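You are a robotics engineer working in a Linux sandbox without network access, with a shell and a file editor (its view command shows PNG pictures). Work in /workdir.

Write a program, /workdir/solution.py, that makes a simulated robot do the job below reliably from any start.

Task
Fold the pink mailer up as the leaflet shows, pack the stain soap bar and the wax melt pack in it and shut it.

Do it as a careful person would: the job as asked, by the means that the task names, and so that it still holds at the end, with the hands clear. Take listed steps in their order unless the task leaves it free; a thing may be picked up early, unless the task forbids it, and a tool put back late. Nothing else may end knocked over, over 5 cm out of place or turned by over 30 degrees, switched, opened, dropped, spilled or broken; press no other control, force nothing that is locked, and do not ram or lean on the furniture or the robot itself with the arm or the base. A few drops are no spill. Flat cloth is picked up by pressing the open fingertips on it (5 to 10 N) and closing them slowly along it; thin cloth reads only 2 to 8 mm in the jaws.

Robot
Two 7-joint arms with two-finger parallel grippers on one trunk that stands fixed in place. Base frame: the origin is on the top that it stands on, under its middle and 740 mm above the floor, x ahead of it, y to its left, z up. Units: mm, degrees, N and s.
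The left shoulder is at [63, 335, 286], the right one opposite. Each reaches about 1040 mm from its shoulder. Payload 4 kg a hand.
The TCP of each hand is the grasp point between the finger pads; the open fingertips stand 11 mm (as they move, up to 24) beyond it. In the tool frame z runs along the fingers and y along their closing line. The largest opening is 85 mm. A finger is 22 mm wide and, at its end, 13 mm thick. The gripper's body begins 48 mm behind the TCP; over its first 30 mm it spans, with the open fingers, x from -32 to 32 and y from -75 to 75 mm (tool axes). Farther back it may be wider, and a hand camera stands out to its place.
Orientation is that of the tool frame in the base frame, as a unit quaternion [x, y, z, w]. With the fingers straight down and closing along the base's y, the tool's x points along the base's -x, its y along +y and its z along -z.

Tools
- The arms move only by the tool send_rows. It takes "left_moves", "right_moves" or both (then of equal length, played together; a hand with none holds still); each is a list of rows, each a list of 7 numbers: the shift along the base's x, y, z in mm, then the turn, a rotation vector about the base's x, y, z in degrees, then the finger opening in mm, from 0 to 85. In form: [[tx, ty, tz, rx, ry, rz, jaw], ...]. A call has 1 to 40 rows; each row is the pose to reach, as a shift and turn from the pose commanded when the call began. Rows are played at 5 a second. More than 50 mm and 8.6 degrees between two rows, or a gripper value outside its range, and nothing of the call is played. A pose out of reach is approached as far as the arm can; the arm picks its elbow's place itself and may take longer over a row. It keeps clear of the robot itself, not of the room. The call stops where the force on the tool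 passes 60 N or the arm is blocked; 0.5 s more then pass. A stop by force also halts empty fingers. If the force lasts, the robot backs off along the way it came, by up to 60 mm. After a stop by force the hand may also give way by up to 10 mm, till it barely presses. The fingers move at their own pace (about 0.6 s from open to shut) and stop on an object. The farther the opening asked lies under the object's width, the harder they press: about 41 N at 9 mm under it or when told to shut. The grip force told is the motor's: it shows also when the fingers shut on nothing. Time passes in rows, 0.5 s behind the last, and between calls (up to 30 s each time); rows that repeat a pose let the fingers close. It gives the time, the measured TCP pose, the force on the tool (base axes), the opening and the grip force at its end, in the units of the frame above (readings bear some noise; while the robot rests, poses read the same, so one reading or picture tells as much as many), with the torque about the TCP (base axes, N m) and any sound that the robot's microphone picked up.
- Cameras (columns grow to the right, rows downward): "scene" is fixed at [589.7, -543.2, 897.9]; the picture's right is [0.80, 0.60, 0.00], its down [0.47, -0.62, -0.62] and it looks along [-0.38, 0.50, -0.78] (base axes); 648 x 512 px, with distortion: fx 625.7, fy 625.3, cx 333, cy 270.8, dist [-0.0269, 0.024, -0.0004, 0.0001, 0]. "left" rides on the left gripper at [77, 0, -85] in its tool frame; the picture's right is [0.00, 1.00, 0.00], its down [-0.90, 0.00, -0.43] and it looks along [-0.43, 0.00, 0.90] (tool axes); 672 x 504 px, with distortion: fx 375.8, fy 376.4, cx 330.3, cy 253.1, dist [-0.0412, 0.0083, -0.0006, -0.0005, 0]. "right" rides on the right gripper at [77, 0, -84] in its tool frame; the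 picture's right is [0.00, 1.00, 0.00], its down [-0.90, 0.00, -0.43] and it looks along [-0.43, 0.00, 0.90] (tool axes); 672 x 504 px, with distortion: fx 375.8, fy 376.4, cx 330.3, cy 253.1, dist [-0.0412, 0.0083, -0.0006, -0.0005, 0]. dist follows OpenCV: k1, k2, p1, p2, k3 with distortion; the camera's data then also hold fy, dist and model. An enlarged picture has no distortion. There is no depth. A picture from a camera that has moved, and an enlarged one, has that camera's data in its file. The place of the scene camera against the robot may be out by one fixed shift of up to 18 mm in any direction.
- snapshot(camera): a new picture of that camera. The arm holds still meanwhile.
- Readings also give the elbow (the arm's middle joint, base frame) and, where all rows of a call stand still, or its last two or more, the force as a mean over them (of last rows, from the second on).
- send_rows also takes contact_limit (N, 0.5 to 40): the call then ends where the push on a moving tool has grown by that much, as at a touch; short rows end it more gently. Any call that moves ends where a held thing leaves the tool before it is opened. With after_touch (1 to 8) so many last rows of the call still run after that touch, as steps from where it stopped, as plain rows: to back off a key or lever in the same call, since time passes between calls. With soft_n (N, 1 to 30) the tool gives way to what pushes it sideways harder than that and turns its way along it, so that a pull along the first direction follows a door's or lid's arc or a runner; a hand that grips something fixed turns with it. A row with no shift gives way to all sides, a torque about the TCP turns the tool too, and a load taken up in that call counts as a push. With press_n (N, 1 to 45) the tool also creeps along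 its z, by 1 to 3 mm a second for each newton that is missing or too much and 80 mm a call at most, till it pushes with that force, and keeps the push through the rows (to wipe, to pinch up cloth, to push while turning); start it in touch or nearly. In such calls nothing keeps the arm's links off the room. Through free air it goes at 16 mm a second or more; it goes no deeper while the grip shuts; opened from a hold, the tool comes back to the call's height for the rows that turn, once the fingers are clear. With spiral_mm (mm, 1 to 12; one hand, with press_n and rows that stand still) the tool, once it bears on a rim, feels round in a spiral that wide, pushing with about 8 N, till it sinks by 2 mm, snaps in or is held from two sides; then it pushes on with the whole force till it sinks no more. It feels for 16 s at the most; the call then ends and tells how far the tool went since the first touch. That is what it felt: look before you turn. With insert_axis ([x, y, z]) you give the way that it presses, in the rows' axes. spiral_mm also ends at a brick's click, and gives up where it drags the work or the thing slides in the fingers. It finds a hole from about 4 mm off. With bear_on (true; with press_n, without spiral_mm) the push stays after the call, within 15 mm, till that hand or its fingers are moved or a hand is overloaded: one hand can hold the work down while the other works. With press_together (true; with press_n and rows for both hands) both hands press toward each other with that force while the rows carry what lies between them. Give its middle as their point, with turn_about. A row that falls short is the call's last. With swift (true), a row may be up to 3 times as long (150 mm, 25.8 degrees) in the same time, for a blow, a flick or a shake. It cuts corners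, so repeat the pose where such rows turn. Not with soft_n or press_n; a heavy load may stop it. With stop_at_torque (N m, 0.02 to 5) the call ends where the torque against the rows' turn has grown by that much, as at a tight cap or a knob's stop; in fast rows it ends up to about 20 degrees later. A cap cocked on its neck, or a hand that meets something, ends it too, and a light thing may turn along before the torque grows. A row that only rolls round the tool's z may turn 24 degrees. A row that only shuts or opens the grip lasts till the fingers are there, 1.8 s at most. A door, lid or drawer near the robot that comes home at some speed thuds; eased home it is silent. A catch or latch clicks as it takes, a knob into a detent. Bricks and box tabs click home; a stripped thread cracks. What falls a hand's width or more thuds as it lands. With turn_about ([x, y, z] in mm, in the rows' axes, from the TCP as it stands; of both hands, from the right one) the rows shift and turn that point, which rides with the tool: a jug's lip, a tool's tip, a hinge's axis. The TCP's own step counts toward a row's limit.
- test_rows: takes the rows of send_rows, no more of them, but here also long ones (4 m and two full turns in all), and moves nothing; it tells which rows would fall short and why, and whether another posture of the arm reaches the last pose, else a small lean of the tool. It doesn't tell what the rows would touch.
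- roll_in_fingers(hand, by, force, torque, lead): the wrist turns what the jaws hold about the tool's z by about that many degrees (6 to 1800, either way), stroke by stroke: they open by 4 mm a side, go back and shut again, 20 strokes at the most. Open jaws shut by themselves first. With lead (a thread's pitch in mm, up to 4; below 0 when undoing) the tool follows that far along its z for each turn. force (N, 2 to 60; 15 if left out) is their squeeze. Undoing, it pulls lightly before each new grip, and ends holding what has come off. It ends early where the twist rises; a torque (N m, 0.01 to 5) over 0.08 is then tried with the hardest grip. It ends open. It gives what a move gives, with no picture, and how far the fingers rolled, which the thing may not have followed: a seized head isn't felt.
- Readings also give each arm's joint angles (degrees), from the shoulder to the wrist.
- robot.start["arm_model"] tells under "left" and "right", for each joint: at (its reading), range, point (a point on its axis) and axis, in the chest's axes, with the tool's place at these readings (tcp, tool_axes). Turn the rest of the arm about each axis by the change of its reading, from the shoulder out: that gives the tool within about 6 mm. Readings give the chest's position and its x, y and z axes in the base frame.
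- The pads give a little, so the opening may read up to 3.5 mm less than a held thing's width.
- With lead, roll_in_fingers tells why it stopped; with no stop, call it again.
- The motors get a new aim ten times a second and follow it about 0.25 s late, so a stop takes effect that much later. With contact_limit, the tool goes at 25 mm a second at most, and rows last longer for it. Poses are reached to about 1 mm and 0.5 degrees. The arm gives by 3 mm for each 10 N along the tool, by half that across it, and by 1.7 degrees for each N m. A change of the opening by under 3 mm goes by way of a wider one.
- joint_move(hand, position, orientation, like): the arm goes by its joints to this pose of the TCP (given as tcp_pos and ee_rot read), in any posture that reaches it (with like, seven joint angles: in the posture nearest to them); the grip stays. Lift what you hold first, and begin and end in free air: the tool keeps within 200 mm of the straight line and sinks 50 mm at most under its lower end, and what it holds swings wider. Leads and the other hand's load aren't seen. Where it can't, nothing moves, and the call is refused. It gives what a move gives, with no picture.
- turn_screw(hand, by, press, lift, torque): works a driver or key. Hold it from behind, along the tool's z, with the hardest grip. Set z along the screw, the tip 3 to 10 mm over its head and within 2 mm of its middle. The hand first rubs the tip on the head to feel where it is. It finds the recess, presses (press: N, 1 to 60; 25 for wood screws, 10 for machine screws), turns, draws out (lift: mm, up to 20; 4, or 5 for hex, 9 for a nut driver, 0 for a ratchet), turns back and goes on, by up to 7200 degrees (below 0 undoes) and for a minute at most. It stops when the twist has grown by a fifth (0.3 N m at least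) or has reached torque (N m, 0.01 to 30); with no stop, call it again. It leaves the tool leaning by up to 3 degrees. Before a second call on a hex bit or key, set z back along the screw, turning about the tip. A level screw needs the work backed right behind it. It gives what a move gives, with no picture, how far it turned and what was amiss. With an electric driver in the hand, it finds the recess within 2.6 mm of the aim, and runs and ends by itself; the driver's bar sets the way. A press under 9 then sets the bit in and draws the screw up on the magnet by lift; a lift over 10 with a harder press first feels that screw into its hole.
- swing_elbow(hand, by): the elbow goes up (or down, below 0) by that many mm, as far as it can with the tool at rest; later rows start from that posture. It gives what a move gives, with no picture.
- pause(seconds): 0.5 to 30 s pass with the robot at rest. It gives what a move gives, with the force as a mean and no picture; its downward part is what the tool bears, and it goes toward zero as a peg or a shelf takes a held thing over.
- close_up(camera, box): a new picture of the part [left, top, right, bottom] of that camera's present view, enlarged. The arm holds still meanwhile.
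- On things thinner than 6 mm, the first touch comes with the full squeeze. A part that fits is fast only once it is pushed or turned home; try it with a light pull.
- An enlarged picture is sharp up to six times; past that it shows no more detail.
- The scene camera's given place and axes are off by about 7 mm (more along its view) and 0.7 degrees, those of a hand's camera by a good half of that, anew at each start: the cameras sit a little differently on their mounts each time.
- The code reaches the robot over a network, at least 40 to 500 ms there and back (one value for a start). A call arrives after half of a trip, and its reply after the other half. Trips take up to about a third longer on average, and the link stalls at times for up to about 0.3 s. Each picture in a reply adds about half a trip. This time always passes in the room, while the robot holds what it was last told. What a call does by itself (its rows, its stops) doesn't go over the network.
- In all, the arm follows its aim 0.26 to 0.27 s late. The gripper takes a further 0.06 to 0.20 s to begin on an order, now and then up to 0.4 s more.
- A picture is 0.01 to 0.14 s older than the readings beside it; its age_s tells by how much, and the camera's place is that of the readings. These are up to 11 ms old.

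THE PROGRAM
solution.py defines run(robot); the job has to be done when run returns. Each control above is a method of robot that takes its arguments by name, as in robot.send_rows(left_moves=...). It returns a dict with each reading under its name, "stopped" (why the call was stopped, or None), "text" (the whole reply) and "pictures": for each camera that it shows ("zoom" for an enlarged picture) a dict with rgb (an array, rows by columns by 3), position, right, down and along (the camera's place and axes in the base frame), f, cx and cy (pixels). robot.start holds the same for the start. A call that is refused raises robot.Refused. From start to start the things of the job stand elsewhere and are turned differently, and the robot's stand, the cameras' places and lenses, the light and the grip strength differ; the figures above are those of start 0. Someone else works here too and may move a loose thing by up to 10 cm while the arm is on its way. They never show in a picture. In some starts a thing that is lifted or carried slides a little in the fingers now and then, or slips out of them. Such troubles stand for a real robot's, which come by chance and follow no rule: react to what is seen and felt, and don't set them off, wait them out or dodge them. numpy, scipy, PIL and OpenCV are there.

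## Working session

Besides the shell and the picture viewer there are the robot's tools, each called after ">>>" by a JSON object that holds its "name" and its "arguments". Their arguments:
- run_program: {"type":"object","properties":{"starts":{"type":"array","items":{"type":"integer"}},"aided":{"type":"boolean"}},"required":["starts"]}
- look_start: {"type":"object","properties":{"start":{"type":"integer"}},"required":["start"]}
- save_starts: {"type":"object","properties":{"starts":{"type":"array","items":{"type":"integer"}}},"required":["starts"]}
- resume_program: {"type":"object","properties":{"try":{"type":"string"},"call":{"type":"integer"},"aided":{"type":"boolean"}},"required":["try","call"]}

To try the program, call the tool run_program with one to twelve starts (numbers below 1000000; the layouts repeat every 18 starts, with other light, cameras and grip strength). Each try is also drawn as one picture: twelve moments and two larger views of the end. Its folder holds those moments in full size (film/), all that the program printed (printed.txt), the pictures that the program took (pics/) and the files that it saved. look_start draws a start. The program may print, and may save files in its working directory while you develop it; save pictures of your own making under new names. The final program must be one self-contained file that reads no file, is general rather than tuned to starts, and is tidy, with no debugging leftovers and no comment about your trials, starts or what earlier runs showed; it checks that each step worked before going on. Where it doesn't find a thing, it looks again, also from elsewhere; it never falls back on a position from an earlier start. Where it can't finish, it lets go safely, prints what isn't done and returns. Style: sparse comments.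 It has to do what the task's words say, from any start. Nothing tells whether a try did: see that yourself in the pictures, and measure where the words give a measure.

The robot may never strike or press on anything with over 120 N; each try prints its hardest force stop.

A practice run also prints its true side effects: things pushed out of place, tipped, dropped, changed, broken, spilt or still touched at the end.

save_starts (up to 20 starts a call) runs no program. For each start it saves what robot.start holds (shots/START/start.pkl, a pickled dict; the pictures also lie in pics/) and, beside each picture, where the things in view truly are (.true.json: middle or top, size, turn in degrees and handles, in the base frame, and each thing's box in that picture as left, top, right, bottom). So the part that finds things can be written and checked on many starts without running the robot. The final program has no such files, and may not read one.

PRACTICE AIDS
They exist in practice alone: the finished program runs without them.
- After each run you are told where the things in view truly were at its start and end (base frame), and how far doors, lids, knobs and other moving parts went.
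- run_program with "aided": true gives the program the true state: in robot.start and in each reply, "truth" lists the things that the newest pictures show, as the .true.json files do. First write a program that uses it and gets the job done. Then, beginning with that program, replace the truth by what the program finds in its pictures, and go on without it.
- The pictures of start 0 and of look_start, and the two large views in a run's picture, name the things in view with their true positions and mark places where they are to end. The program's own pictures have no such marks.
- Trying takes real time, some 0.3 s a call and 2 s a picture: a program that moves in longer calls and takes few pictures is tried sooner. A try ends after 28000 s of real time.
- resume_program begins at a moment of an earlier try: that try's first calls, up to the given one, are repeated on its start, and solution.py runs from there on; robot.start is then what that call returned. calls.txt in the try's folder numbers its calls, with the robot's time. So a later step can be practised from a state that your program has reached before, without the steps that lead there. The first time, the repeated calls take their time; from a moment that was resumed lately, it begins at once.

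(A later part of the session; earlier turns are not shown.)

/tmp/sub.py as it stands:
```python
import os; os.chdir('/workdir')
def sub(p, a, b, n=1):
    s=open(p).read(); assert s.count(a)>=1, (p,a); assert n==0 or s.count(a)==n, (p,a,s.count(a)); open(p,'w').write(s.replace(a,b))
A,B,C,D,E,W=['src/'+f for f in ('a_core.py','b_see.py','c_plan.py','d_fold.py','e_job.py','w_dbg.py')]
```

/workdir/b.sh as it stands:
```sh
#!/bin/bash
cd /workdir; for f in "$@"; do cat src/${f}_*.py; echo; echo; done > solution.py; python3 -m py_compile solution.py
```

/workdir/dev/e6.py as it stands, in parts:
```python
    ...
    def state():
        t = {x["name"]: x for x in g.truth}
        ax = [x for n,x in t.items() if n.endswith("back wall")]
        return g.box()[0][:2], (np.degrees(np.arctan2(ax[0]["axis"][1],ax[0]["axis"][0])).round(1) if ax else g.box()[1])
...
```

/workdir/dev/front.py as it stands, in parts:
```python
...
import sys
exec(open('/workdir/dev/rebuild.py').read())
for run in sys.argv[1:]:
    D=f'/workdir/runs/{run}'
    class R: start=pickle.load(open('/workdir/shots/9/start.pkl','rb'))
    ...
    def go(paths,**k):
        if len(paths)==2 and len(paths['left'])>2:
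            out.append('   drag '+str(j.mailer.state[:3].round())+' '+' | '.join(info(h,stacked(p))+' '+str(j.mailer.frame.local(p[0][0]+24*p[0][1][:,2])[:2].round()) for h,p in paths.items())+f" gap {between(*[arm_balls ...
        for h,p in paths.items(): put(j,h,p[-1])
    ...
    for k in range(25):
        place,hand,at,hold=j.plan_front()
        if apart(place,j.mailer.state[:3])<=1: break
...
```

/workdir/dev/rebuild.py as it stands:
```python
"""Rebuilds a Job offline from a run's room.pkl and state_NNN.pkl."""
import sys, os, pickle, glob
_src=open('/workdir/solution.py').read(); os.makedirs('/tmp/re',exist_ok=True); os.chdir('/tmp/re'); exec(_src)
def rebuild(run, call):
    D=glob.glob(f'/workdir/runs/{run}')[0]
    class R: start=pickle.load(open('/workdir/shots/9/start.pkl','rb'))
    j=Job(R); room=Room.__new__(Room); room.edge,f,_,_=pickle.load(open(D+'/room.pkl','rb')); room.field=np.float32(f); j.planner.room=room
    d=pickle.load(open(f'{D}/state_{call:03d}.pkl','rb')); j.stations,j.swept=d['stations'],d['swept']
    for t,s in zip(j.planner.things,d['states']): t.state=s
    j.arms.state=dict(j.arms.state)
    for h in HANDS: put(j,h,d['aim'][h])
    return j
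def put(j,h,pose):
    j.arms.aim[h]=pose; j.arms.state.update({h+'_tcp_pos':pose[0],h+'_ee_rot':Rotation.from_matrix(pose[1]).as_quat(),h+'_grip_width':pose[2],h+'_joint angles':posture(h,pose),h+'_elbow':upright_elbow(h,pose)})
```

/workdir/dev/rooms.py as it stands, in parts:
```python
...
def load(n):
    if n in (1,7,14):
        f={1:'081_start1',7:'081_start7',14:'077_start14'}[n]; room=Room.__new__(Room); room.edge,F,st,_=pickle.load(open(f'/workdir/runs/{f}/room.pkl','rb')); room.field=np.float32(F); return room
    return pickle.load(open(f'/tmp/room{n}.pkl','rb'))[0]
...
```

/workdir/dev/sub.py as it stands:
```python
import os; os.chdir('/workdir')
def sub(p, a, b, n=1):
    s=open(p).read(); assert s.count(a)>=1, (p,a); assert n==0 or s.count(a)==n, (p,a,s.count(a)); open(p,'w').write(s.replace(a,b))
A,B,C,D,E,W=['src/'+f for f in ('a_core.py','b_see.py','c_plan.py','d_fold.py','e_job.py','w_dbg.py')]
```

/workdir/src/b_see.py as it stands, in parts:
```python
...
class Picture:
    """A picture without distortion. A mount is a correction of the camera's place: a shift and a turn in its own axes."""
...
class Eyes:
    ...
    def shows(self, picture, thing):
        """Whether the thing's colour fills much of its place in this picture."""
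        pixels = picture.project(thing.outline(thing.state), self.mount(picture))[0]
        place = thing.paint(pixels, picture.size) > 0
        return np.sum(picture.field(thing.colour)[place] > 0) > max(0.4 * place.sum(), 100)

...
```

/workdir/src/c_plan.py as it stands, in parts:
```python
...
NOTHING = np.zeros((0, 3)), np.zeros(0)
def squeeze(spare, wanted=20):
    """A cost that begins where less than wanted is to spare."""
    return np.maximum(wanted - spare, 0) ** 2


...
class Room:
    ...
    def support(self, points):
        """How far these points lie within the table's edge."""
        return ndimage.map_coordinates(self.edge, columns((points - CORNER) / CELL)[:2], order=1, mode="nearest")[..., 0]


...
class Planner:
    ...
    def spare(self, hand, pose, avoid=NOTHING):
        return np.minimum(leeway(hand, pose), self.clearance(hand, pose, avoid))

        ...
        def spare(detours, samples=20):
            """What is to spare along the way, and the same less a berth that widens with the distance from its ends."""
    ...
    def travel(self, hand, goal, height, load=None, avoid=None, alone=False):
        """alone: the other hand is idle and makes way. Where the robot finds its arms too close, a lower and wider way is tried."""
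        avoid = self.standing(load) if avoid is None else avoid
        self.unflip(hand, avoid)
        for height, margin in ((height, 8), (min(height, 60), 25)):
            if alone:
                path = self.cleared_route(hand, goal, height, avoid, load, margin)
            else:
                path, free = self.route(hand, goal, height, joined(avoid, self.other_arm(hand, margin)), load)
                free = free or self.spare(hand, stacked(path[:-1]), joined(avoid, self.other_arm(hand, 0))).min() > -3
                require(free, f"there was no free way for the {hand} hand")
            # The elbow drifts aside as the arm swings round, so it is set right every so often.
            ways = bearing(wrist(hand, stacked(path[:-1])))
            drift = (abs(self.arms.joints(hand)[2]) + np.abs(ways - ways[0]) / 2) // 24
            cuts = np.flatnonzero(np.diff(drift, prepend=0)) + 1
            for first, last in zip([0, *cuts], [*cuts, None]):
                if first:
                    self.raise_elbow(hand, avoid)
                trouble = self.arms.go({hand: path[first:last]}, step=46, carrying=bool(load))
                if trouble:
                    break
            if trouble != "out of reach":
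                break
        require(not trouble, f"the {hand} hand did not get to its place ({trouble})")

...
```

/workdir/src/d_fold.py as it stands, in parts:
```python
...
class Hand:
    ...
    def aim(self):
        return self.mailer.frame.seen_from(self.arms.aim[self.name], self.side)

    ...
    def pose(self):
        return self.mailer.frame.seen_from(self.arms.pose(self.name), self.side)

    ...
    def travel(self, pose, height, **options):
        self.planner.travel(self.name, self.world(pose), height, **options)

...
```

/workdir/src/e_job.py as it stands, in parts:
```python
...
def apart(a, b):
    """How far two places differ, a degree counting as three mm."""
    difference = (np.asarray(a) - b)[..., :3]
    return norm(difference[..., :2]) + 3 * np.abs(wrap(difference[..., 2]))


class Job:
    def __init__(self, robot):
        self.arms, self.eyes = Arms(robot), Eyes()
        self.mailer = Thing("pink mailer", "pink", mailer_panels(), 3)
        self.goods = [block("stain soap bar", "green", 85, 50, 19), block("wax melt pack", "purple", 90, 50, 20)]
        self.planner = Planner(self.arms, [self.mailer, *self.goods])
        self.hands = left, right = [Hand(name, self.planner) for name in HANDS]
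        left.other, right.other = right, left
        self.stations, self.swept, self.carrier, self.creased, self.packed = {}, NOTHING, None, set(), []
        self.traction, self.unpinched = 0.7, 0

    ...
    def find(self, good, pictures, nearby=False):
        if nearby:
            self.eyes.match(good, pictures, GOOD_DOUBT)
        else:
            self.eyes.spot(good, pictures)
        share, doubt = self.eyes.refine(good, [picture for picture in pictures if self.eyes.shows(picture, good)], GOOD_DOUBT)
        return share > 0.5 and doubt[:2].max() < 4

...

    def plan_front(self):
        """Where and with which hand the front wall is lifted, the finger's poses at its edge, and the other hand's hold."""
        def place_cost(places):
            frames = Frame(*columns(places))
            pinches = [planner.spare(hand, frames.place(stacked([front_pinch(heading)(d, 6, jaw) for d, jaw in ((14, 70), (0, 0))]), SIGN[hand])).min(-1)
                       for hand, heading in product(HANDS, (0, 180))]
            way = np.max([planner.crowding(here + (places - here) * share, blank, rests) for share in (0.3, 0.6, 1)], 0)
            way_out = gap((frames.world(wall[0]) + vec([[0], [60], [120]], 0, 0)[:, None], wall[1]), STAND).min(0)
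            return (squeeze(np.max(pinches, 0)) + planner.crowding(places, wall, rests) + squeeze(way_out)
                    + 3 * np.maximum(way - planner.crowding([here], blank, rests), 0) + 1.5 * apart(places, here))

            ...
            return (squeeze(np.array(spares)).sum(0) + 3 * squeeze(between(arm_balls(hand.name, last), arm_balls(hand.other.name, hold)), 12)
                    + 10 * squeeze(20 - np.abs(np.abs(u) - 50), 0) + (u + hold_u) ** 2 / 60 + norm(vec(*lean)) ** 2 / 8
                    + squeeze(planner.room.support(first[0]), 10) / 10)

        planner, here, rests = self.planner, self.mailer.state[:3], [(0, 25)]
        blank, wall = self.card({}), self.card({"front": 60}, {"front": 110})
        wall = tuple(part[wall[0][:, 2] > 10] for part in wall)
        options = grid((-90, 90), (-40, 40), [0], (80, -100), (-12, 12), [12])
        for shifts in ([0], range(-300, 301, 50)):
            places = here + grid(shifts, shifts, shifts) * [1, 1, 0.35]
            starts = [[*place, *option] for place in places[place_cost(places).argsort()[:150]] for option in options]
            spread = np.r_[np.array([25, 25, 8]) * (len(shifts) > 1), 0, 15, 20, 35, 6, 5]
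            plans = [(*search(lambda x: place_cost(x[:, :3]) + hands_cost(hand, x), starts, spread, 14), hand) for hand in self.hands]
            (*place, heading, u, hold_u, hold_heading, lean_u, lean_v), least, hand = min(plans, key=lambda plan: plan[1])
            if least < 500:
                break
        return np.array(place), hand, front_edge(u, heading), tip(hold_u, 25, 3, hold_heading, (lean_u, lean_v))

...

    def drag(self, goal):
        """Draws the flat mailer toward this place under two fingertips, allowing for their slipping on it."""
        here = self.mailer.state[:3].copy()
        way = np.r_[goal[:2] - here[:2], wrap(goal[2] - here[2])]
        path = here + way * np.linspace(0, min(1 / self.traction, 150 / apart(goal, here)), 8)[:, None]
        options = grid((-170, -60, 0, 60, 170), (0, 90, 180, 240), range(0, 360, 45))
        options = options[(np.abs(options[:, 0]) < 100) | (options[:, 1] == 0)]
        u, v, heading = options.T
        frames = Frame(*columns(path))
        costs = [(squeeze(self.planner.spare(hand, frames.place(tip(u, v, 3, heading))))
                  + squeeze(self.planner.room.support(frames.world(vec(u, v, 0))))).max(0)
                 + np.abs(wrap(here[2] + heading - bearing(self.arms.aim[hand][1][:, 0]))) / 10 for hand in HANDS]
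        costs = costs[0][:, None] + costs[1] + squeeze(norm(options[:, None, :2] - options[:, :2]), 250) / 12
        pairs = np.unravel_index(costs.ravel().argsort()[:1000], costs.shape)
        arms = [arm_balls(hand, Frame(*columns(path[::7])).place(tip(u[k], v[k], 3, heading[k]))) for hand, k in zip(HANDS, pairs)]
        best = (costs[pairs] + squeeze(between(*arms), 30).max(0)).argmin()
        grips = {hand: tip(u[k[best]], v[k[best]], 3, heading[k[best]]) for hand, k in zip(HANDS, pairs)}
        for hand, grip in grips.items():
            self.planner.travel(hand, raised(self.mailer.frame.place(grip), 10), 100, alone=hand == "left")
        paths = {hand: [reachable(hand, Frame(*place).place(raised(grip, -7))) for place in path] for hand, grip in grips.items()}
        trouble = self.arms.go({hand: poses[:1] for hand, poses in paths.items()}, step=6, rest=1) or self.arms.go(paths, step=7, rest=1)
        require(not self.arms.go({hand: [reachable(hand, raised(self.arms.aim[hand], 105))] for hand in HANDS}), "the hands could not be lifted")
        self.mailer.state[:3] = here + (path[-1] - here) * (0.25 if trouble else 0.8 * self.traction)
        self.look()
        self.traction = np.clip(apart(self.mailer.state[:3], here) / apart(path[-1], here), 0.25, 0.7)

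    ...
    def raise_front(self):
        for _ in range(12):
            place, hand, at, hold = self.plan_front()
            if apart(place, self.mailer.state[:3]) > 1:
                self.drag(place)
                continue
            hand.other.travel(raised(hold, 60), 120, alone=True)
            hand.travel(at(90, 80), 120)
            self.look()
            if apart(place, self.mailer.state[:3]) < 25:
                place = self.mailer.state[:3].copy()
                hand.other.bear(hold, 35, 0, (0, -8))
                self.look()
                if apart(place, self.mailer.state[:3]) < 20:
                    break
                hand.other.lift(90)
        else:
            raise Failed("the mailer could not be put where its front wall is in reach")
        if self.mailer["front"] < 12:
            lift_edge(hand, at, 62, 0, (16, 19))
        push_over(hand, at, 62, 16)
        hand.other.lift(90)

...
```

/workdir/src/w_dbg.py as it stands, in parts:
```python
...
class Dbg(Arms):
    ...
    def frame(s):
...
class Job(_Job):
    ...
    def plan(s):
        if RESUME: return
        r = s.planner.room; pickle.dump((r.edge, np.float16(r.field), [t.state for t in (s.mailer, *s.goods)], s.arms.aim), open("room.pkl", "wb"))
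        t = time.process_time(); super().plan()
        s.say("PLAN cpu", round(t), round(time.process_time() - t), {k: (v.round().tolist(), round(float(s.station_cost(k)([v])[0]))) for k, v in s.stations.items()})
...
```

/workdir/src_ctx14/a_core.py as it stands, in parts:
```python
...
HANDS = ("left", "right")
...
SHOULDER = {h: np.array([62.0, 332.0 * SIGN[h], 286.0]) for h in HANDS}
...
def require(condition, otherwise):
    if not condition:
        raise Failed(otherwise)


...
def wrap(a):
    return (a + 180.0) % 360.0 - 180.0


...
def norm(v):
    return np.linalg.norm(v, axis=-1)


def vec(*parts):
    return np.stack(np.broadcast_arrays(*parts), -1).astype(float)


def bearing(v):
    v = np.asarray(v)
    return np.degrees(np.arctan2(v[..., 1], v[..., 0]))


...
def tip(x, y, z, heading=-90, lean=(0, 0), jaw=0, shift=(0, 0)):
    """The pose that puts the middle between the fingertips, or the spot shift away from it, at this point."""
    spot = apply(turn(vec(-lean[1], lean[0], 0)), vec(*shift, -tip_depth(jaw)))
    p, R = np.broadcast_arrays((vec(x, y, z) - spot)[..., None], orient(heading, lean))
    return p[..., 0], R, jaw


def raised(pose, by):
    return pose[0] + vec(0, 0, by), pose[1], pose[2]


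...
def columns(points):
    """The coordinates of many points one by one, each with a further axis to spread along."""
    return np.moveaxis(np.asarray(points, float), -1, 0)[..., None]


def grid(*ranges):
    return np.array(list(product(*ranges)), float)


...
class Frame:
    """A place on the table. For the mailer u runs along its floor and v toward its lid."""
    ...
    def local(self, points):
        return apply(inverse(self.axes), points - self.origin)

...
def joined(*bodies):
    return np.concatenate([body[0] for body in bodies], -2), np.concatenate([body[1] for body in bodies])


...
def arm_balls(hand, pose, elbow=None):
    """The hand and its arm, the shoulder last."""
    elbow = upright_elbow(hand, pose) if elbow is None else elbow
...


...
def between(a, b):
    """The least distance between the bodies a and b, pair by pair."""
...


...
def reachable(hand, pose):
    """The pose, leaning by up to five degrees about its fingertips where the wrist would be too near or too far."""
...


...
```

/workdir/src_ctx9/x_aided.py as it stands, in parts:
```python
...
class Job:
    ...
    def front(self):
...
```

```bash
cd /workdir; cat > /tmp/e2.py <<'E'
exec(open('/workdir/dev/sub.py').read())
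s=open('/workdir/src/e_job.py').read()
old=s[s.index("    def drag(self, goal):"):s.index("        for hand, grip in grips.items():\n            self.planner.travel(hand, raised(self.mailer.frame.place(grip), 10)")]
sub(E,old,'''    def plan_drag(self, path):
        """For each hand the spot of the flat mailer that it presses on along this path, leaning away where its shoulder is near."""
        spots = np.r_[grid((-60, 0, 60), range(-60, 241, 60)), grid((-180, -120, 120, 180), [0]), grid((-105, 105), (90, 190))]
        u, v, heading = np.array([[*spot, heading] for spot in spots for heading in range(0, 360, 45)]).T
        frames, costs, grips = Frame(*columns(path)), [], []
        for hand in HANDS:
            away = vec(u, v) - Frame(*path[len(path) // 2]).local(SHOULDER[hand])[:2]
            lean = np.clip((350 - norm(away)) / 5.4, 0, 22)
            grips.append(tip(u, v, 3, heading, away.T * lean / norm(away)))
            poses = frames.place(grips[-1])
            costs.append((squeeze(self.planner.spare(hand, poses, self.shunned), 32) + squeeze(self.planner.room.support(poses[0]))).max(0)
                         + lean + np.abs(wrap(path[0, 2] + heading - bearing(self.arms.aim[hand][1][:, 0]))) / 10)
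        costs = costs[0][:, None] + costs[1] + squeeze(norm(vec(u, v)[:, None] - vec(u, v)), 230) / 20
        pairs = np.unravel_index(costs.ravel().argsort()[:2500], costs.shape)
        arms = [arm_balls(hand, Frame(*columns(path[::7])).place((p[k], R[k], 0))) for hand, (p, R, _), k in zip(HANDS, grips, pairs)]
        best = (costs[pairs] + squeeze(between(*arms), 35).max(0)).argmin()
        return {hand: (p[k[best]], R[k[best]], 0) for hand, (p, R, _), k in zip(HANDS, grips, pairs)}

    def drag(self, goal):
        """Draws the flat mailer toward this place under two fingertips, allowing for their slipping on it."""
        here = self.mailer.state[:3].copy()
        way = np.r_[goal[:2] - here[:2], wrap(goal[2] - here[2])]
        path = here + way * np.linspace(0, min(1 / self.traction, 150 / apart(goal, here)), 8)[:, None]
        grips = self.plan_drag(path)
''')
sub(E,'''        require(not self.arms.go({hand: [reachable(hand, raised(self.arms.aim[hand], 105))]''','''        if trouble:
            self.shunned = joined(self.shunned, (np.array([self.arms.pose(hand)[0] for hand in HANDS]), np.full(2, -30.0)))
        require(not self.arms.go({hand: [reachable(hand, raised(self.arms.aim[hand], 105))]''')
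sub(E,"self.traction, self.unpinched = 0.7, 0","self.traction, self.shunned, self.unpinched = 0.7, NOTHING, 0")
sub(E,"    def plan_front(self):","    def plan_front(self, tolerable=500):")
sub(E,"            if least < 500:","            if least < tolerable:")
sub(E,"+ 1.5 * apart(places, here))","+ 0.8 * apart(places, here))")
sub(E,'''        for _ in range(12):
            place, hand, at, hold = self.plan_front()
''','''        for tolerable in (500, *range(150, 800, 40)):
            place, hand, at, hold = self.plan_front(tolerable)
''')
E
python3 /tmp/e2.py; ./b.sh a b c d e w; sed -i 's/place,hand,at,hold=j.plan_front()/place,hand,at,hold=j.plan_front(500 if k==0 else 110+40*k)/' dev/front.py
export OMP_NUM_THREADS=1; (V=1 python3 dev/front.py 087_start24 087_start35 > /tmp/a.txt 2>&1 &  V=1 python3 dev/front.py 087_start37 087_start43 085_start7 > /tmp/b.txt 2>&1; wait); cat /tmp/a.txt /tmp/b.txt | sed 's/\. /,/g;s/ \+/ /g' | cut -c1-170
```

```text
start24 L 6 [ 307,-443, 339.] drags 2 [ 307,-443, 339.] | lift r d319 q6 19 s952 r50 | hold l d691 q6 50 s952 r23 [-12, 15.] cpu 24
 drag [ 259,-431, 313.] l d581 q6 49 s952 r33 [-60,240.] | r d397 q6 25 s952 r68 [180, -0.] gap 148 -> [ 308,-436, 343.]
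 drag [ 281,-434, 327.] l d599 q6 52 s91 r57 [-105, 190.] | r d423 q6 28 s952 r68 [180, -0.] gap 58 -> [ 307,-443, 339.]
start35 L 17 [ 69,-130, 319.] drags 3 [ 69,-130, 319.] | lift l d486 q6 40 s46 r28 | hold r d260 q6 18 s25 r20 [-10, 11.] cpu 34
 drag [ 56,-164, 271.] l d470 q6 34 s32 r32 [0,0.] | r d294 q6 11 s952 r37 [ -0,240.] gap 45 -> [ 60,-128, 323.]
 drag [ 57,-152, 288.] l d494 q6 37 s53 r53 [ 0,-60.] | r d278 q6 13 s952 r30 [105,190.] gap 34 -> [170,-56,369.]
 drag [ 75,-137, 301.] l d272 q6 8 s952 r26 [ 60,240.] | r d270 q6 24 s30 r26 [60, 0.] gap 27 -> [ 67,-128, 324.]
start37 L 1 [184,-57,222.] drags 0 [184,-57,222.] | lift r d377 q6 27 s35 r35 | hold l d461 q6 44 s952 r68 [-10, 11.] cpu 3

start43 L 7 [ 54,114,213.] drags 5 [ 54,114,213.] | lift r d482 q6 39 s51 r29 | hold l d277 q6 20 s22 r22 [-11, 11.] cpu 55
 drag [ 45,166,267.] l d288 q6 23 s952 r34 [-60,180.] | r d509 q6 39 s52 r48 [ -0,-60.] gap 39 -> [ 53,126,216.]
 drag [ 48,153,251.] l d289 q6 17 s71 r27 [-105, 190.] | r d509 q6 39 s52 r35 [ 0,-60.] gap 38 -> [ 41,123,214.]
 drag [ 45,140,234.] l d279 q6 22 s33 r30 [-60, 60.] | r d330 q6 29 s87 r55 [ 60,240.] gap 23 -> [ 118,-142, 240.]
 drag [ 60, 82,235.] l d291 q6 28 s33 r32 [-60, 0.] | r d326 q6 16 s45 r29 [-60,240.] gap 37 -> [ 54,124,216.]
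 drag [ 56,108,223.] l d356 q6 20 s50 r31 [-105, 190.] | r d442 q6 31 s28 r28 [0,0.] gap 34 -> [ 54,114,213.]
start7 L 7 [ 50,129,217.] drags 3 [ 50,129,217.] | lift r d491 q6 40 s55 r23 | hold l d259 q6 18 s31 r20 [-10, 11.] cpu 34
 drag [ 46,167,267.] l d288 q6 23 s952 r29 [-60,180.] | r d510 q6 39 s32 r32 [ 0,-60.] gap 37 -> [ 55,128,216.]
 drag [ 49,155,250.] l d289 q6 17 s80 r26 [-105, 190.] | r d509 q6 39 s52 r36 [ 0,-60.] gap 37 -> [ 43,118,208.]
 drag [ 47,141,234.] l d299 q6 12 s44 r36 [-105, 190.] | r d472 q6 34 s21 r22 [ 60,-60.] gap 60 -> [ 51,127,215.]
```

```bash
cd /workdir; cat > /tmp/e3.py <<'E'
exec(open('/workdir/dev/sub.py').read())
sub(E,'''        for shifts in ([0], range(-300, 301, 50)):
            places = here + grid(shifts, shifts, shifts) * [1, 1, 0.35]
            starts = [[*place, *option] for place in places[place_cost(places).argsort()[:150]] for option in options]
''','''        for shifts, earlier in (([0], []), (range(-300, 301, 50), self.front_plans)):
            places = here + grid(shifts, shifts, shifts) * [1, 1, 0.35]
            starts = earlier + [[*place, *option] for place in places[place_cost(places).argsort()[:150]] for option in options]
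''')
sub(E,'''            if least < tolerable:
                break
''','''            if least < tolerable:
                break
        self.front_plans = [plan[0] for plan in plans]
''')
sub(E,"self.traction, self.shunned, self.unpinched = 0.7, NOTHING, 0","self.front_plans, self.traction, self.shunned, self.unpinched = [], 0.7, NOTHING, 0")
E
python3 /tmp/e3.py; ./b.sh a b c d e w
export OMP_NUM_THREADS=1; (V=1 python3 dev/front.py 087_start35 > /tmp/a.txt 2>&1 &  V=1 python3 dev/front.py 087_start43 > /tmp/b.txt 2>&1; wait); cat /tmp/a.txt /tmp/b.txt | sed 's/\. /,/g;s/ \+/ /g' | cut -c1-170
cat > /tmp/t.py <<'E'
exec(open('/workdir/dev/rebuild.py').read())
import glob
for f,place in (('087_start35/bad_590.pkl',(281,50,179)),('087_start35/bad_602.pkl',(281,50,179)),('087_start43/bad_098.pkl',(570,-10,14)),('087_start48/bad_467.pkl',(268,32,179))):
    st,doubt,mounts,ps=pickle.load(open('/workdir/runs/'+f,'rb')); j=rebuild('087_start35',545); j.eyes.mounts=mounts; P=[]
    for d in ps: p=Picture.__new__(Picture); vars(p).update(d); p.fields={}; P.append(p)
    g=j.goods[0]; g.state[:3]=place; j.arms.truth=None
    print(f,j.find(g,P,True),g.state[:3].round(),[bool(j.eyes.shows(p,g)) for p in P],open('log.txt').read().split('\n')[-2][10:60],[bool(j.find(g,s)) for s in (P,P[:1],P[1:2])],g.state[:3].round())
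E
python3 /tmp/t.py
```

```text
start35 L 17 [ 59,-129, 322.] drags 3 [ 59,-129, 322.] | lift l d491 q6 40 s46 r28 | hold r d259 q6 18 s20 r20 [-10, 11.] cpu 35
 drag [ 56,-164, 271.] l d470 q6 34 s32 r32 [0,0.] | r d294 q6 11 s952 r37 [ -0,240.] gap 45 -> [ 60,-128, 323.]
 drag [ 57,-152, 288.] l d458 q6 33 s29 r30 [0,0.] | r d315 q6 14 s952 r48 [ 60,240.] gap 43 -> [ 59,-128, 323.]
 drag [ 58,-140, 305.] l d468 q6 34 s19 r19 [-60,-60.] | r d364 q6 21 s91 r68 [ 60,240.] gap 38 -> [ 59,-128, 323.]
start43 L 7 [ 55,129,218.] drags 3 [ 55,129,218.] | lift r d490 q6 40 s53 r25 | hold l d259 q6 18 s34 r20 [-10, 11.] cpu 35
 drag [ 45,166,267.] l d288 q6 23 s952 r34 [-60,180.] | r d509 q6 39 s52 r48 [ -0,-60.] gap 39 -> [ 53,126,216.]
 drag [ 48,153,251.] l d288 q6 17 s72 r27 [-105, 190.] | r d510 q6 39 s53 r35 [ 0,-60.] gap 36 -> [ 43,125,214.]
 drag [ 46,140,234.] l d299 q6 12 s62 r33 [-105, 190.] | r d447 q6 31 s35 r35 [0,0.] gap 28 -> [ 57,127,216.]
087_start35/bad_590.pkl True [264.  51. 180.] [False, True, False] een [264,51,180] q0.76 s0.6   [True, False, True] [264.  51. 180.]
087_start35/bad_602.pkl True [283.  46. 181.] [False, True, False] een [283,46,181] q0.95 s0.6   [True, False, True] [283.  46. 181.]
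087_start43/bad_098.pkl True [573. -11.  14.] [True, False] een [573,-11,14] q0.98 s0.5   [True, True, False] [655. 880. 180.]
087_start48/bad_467.pkl True [260.  32. 179.] [True, True, True] een [260,32,179] q0.62 s0.5   [True, True, True] [257.  37. 358.]
```

```bash
cd /workdir; python3 dev/fake.py 0 | tail -1
```

```text
DONE 259 491 cpu 96
```

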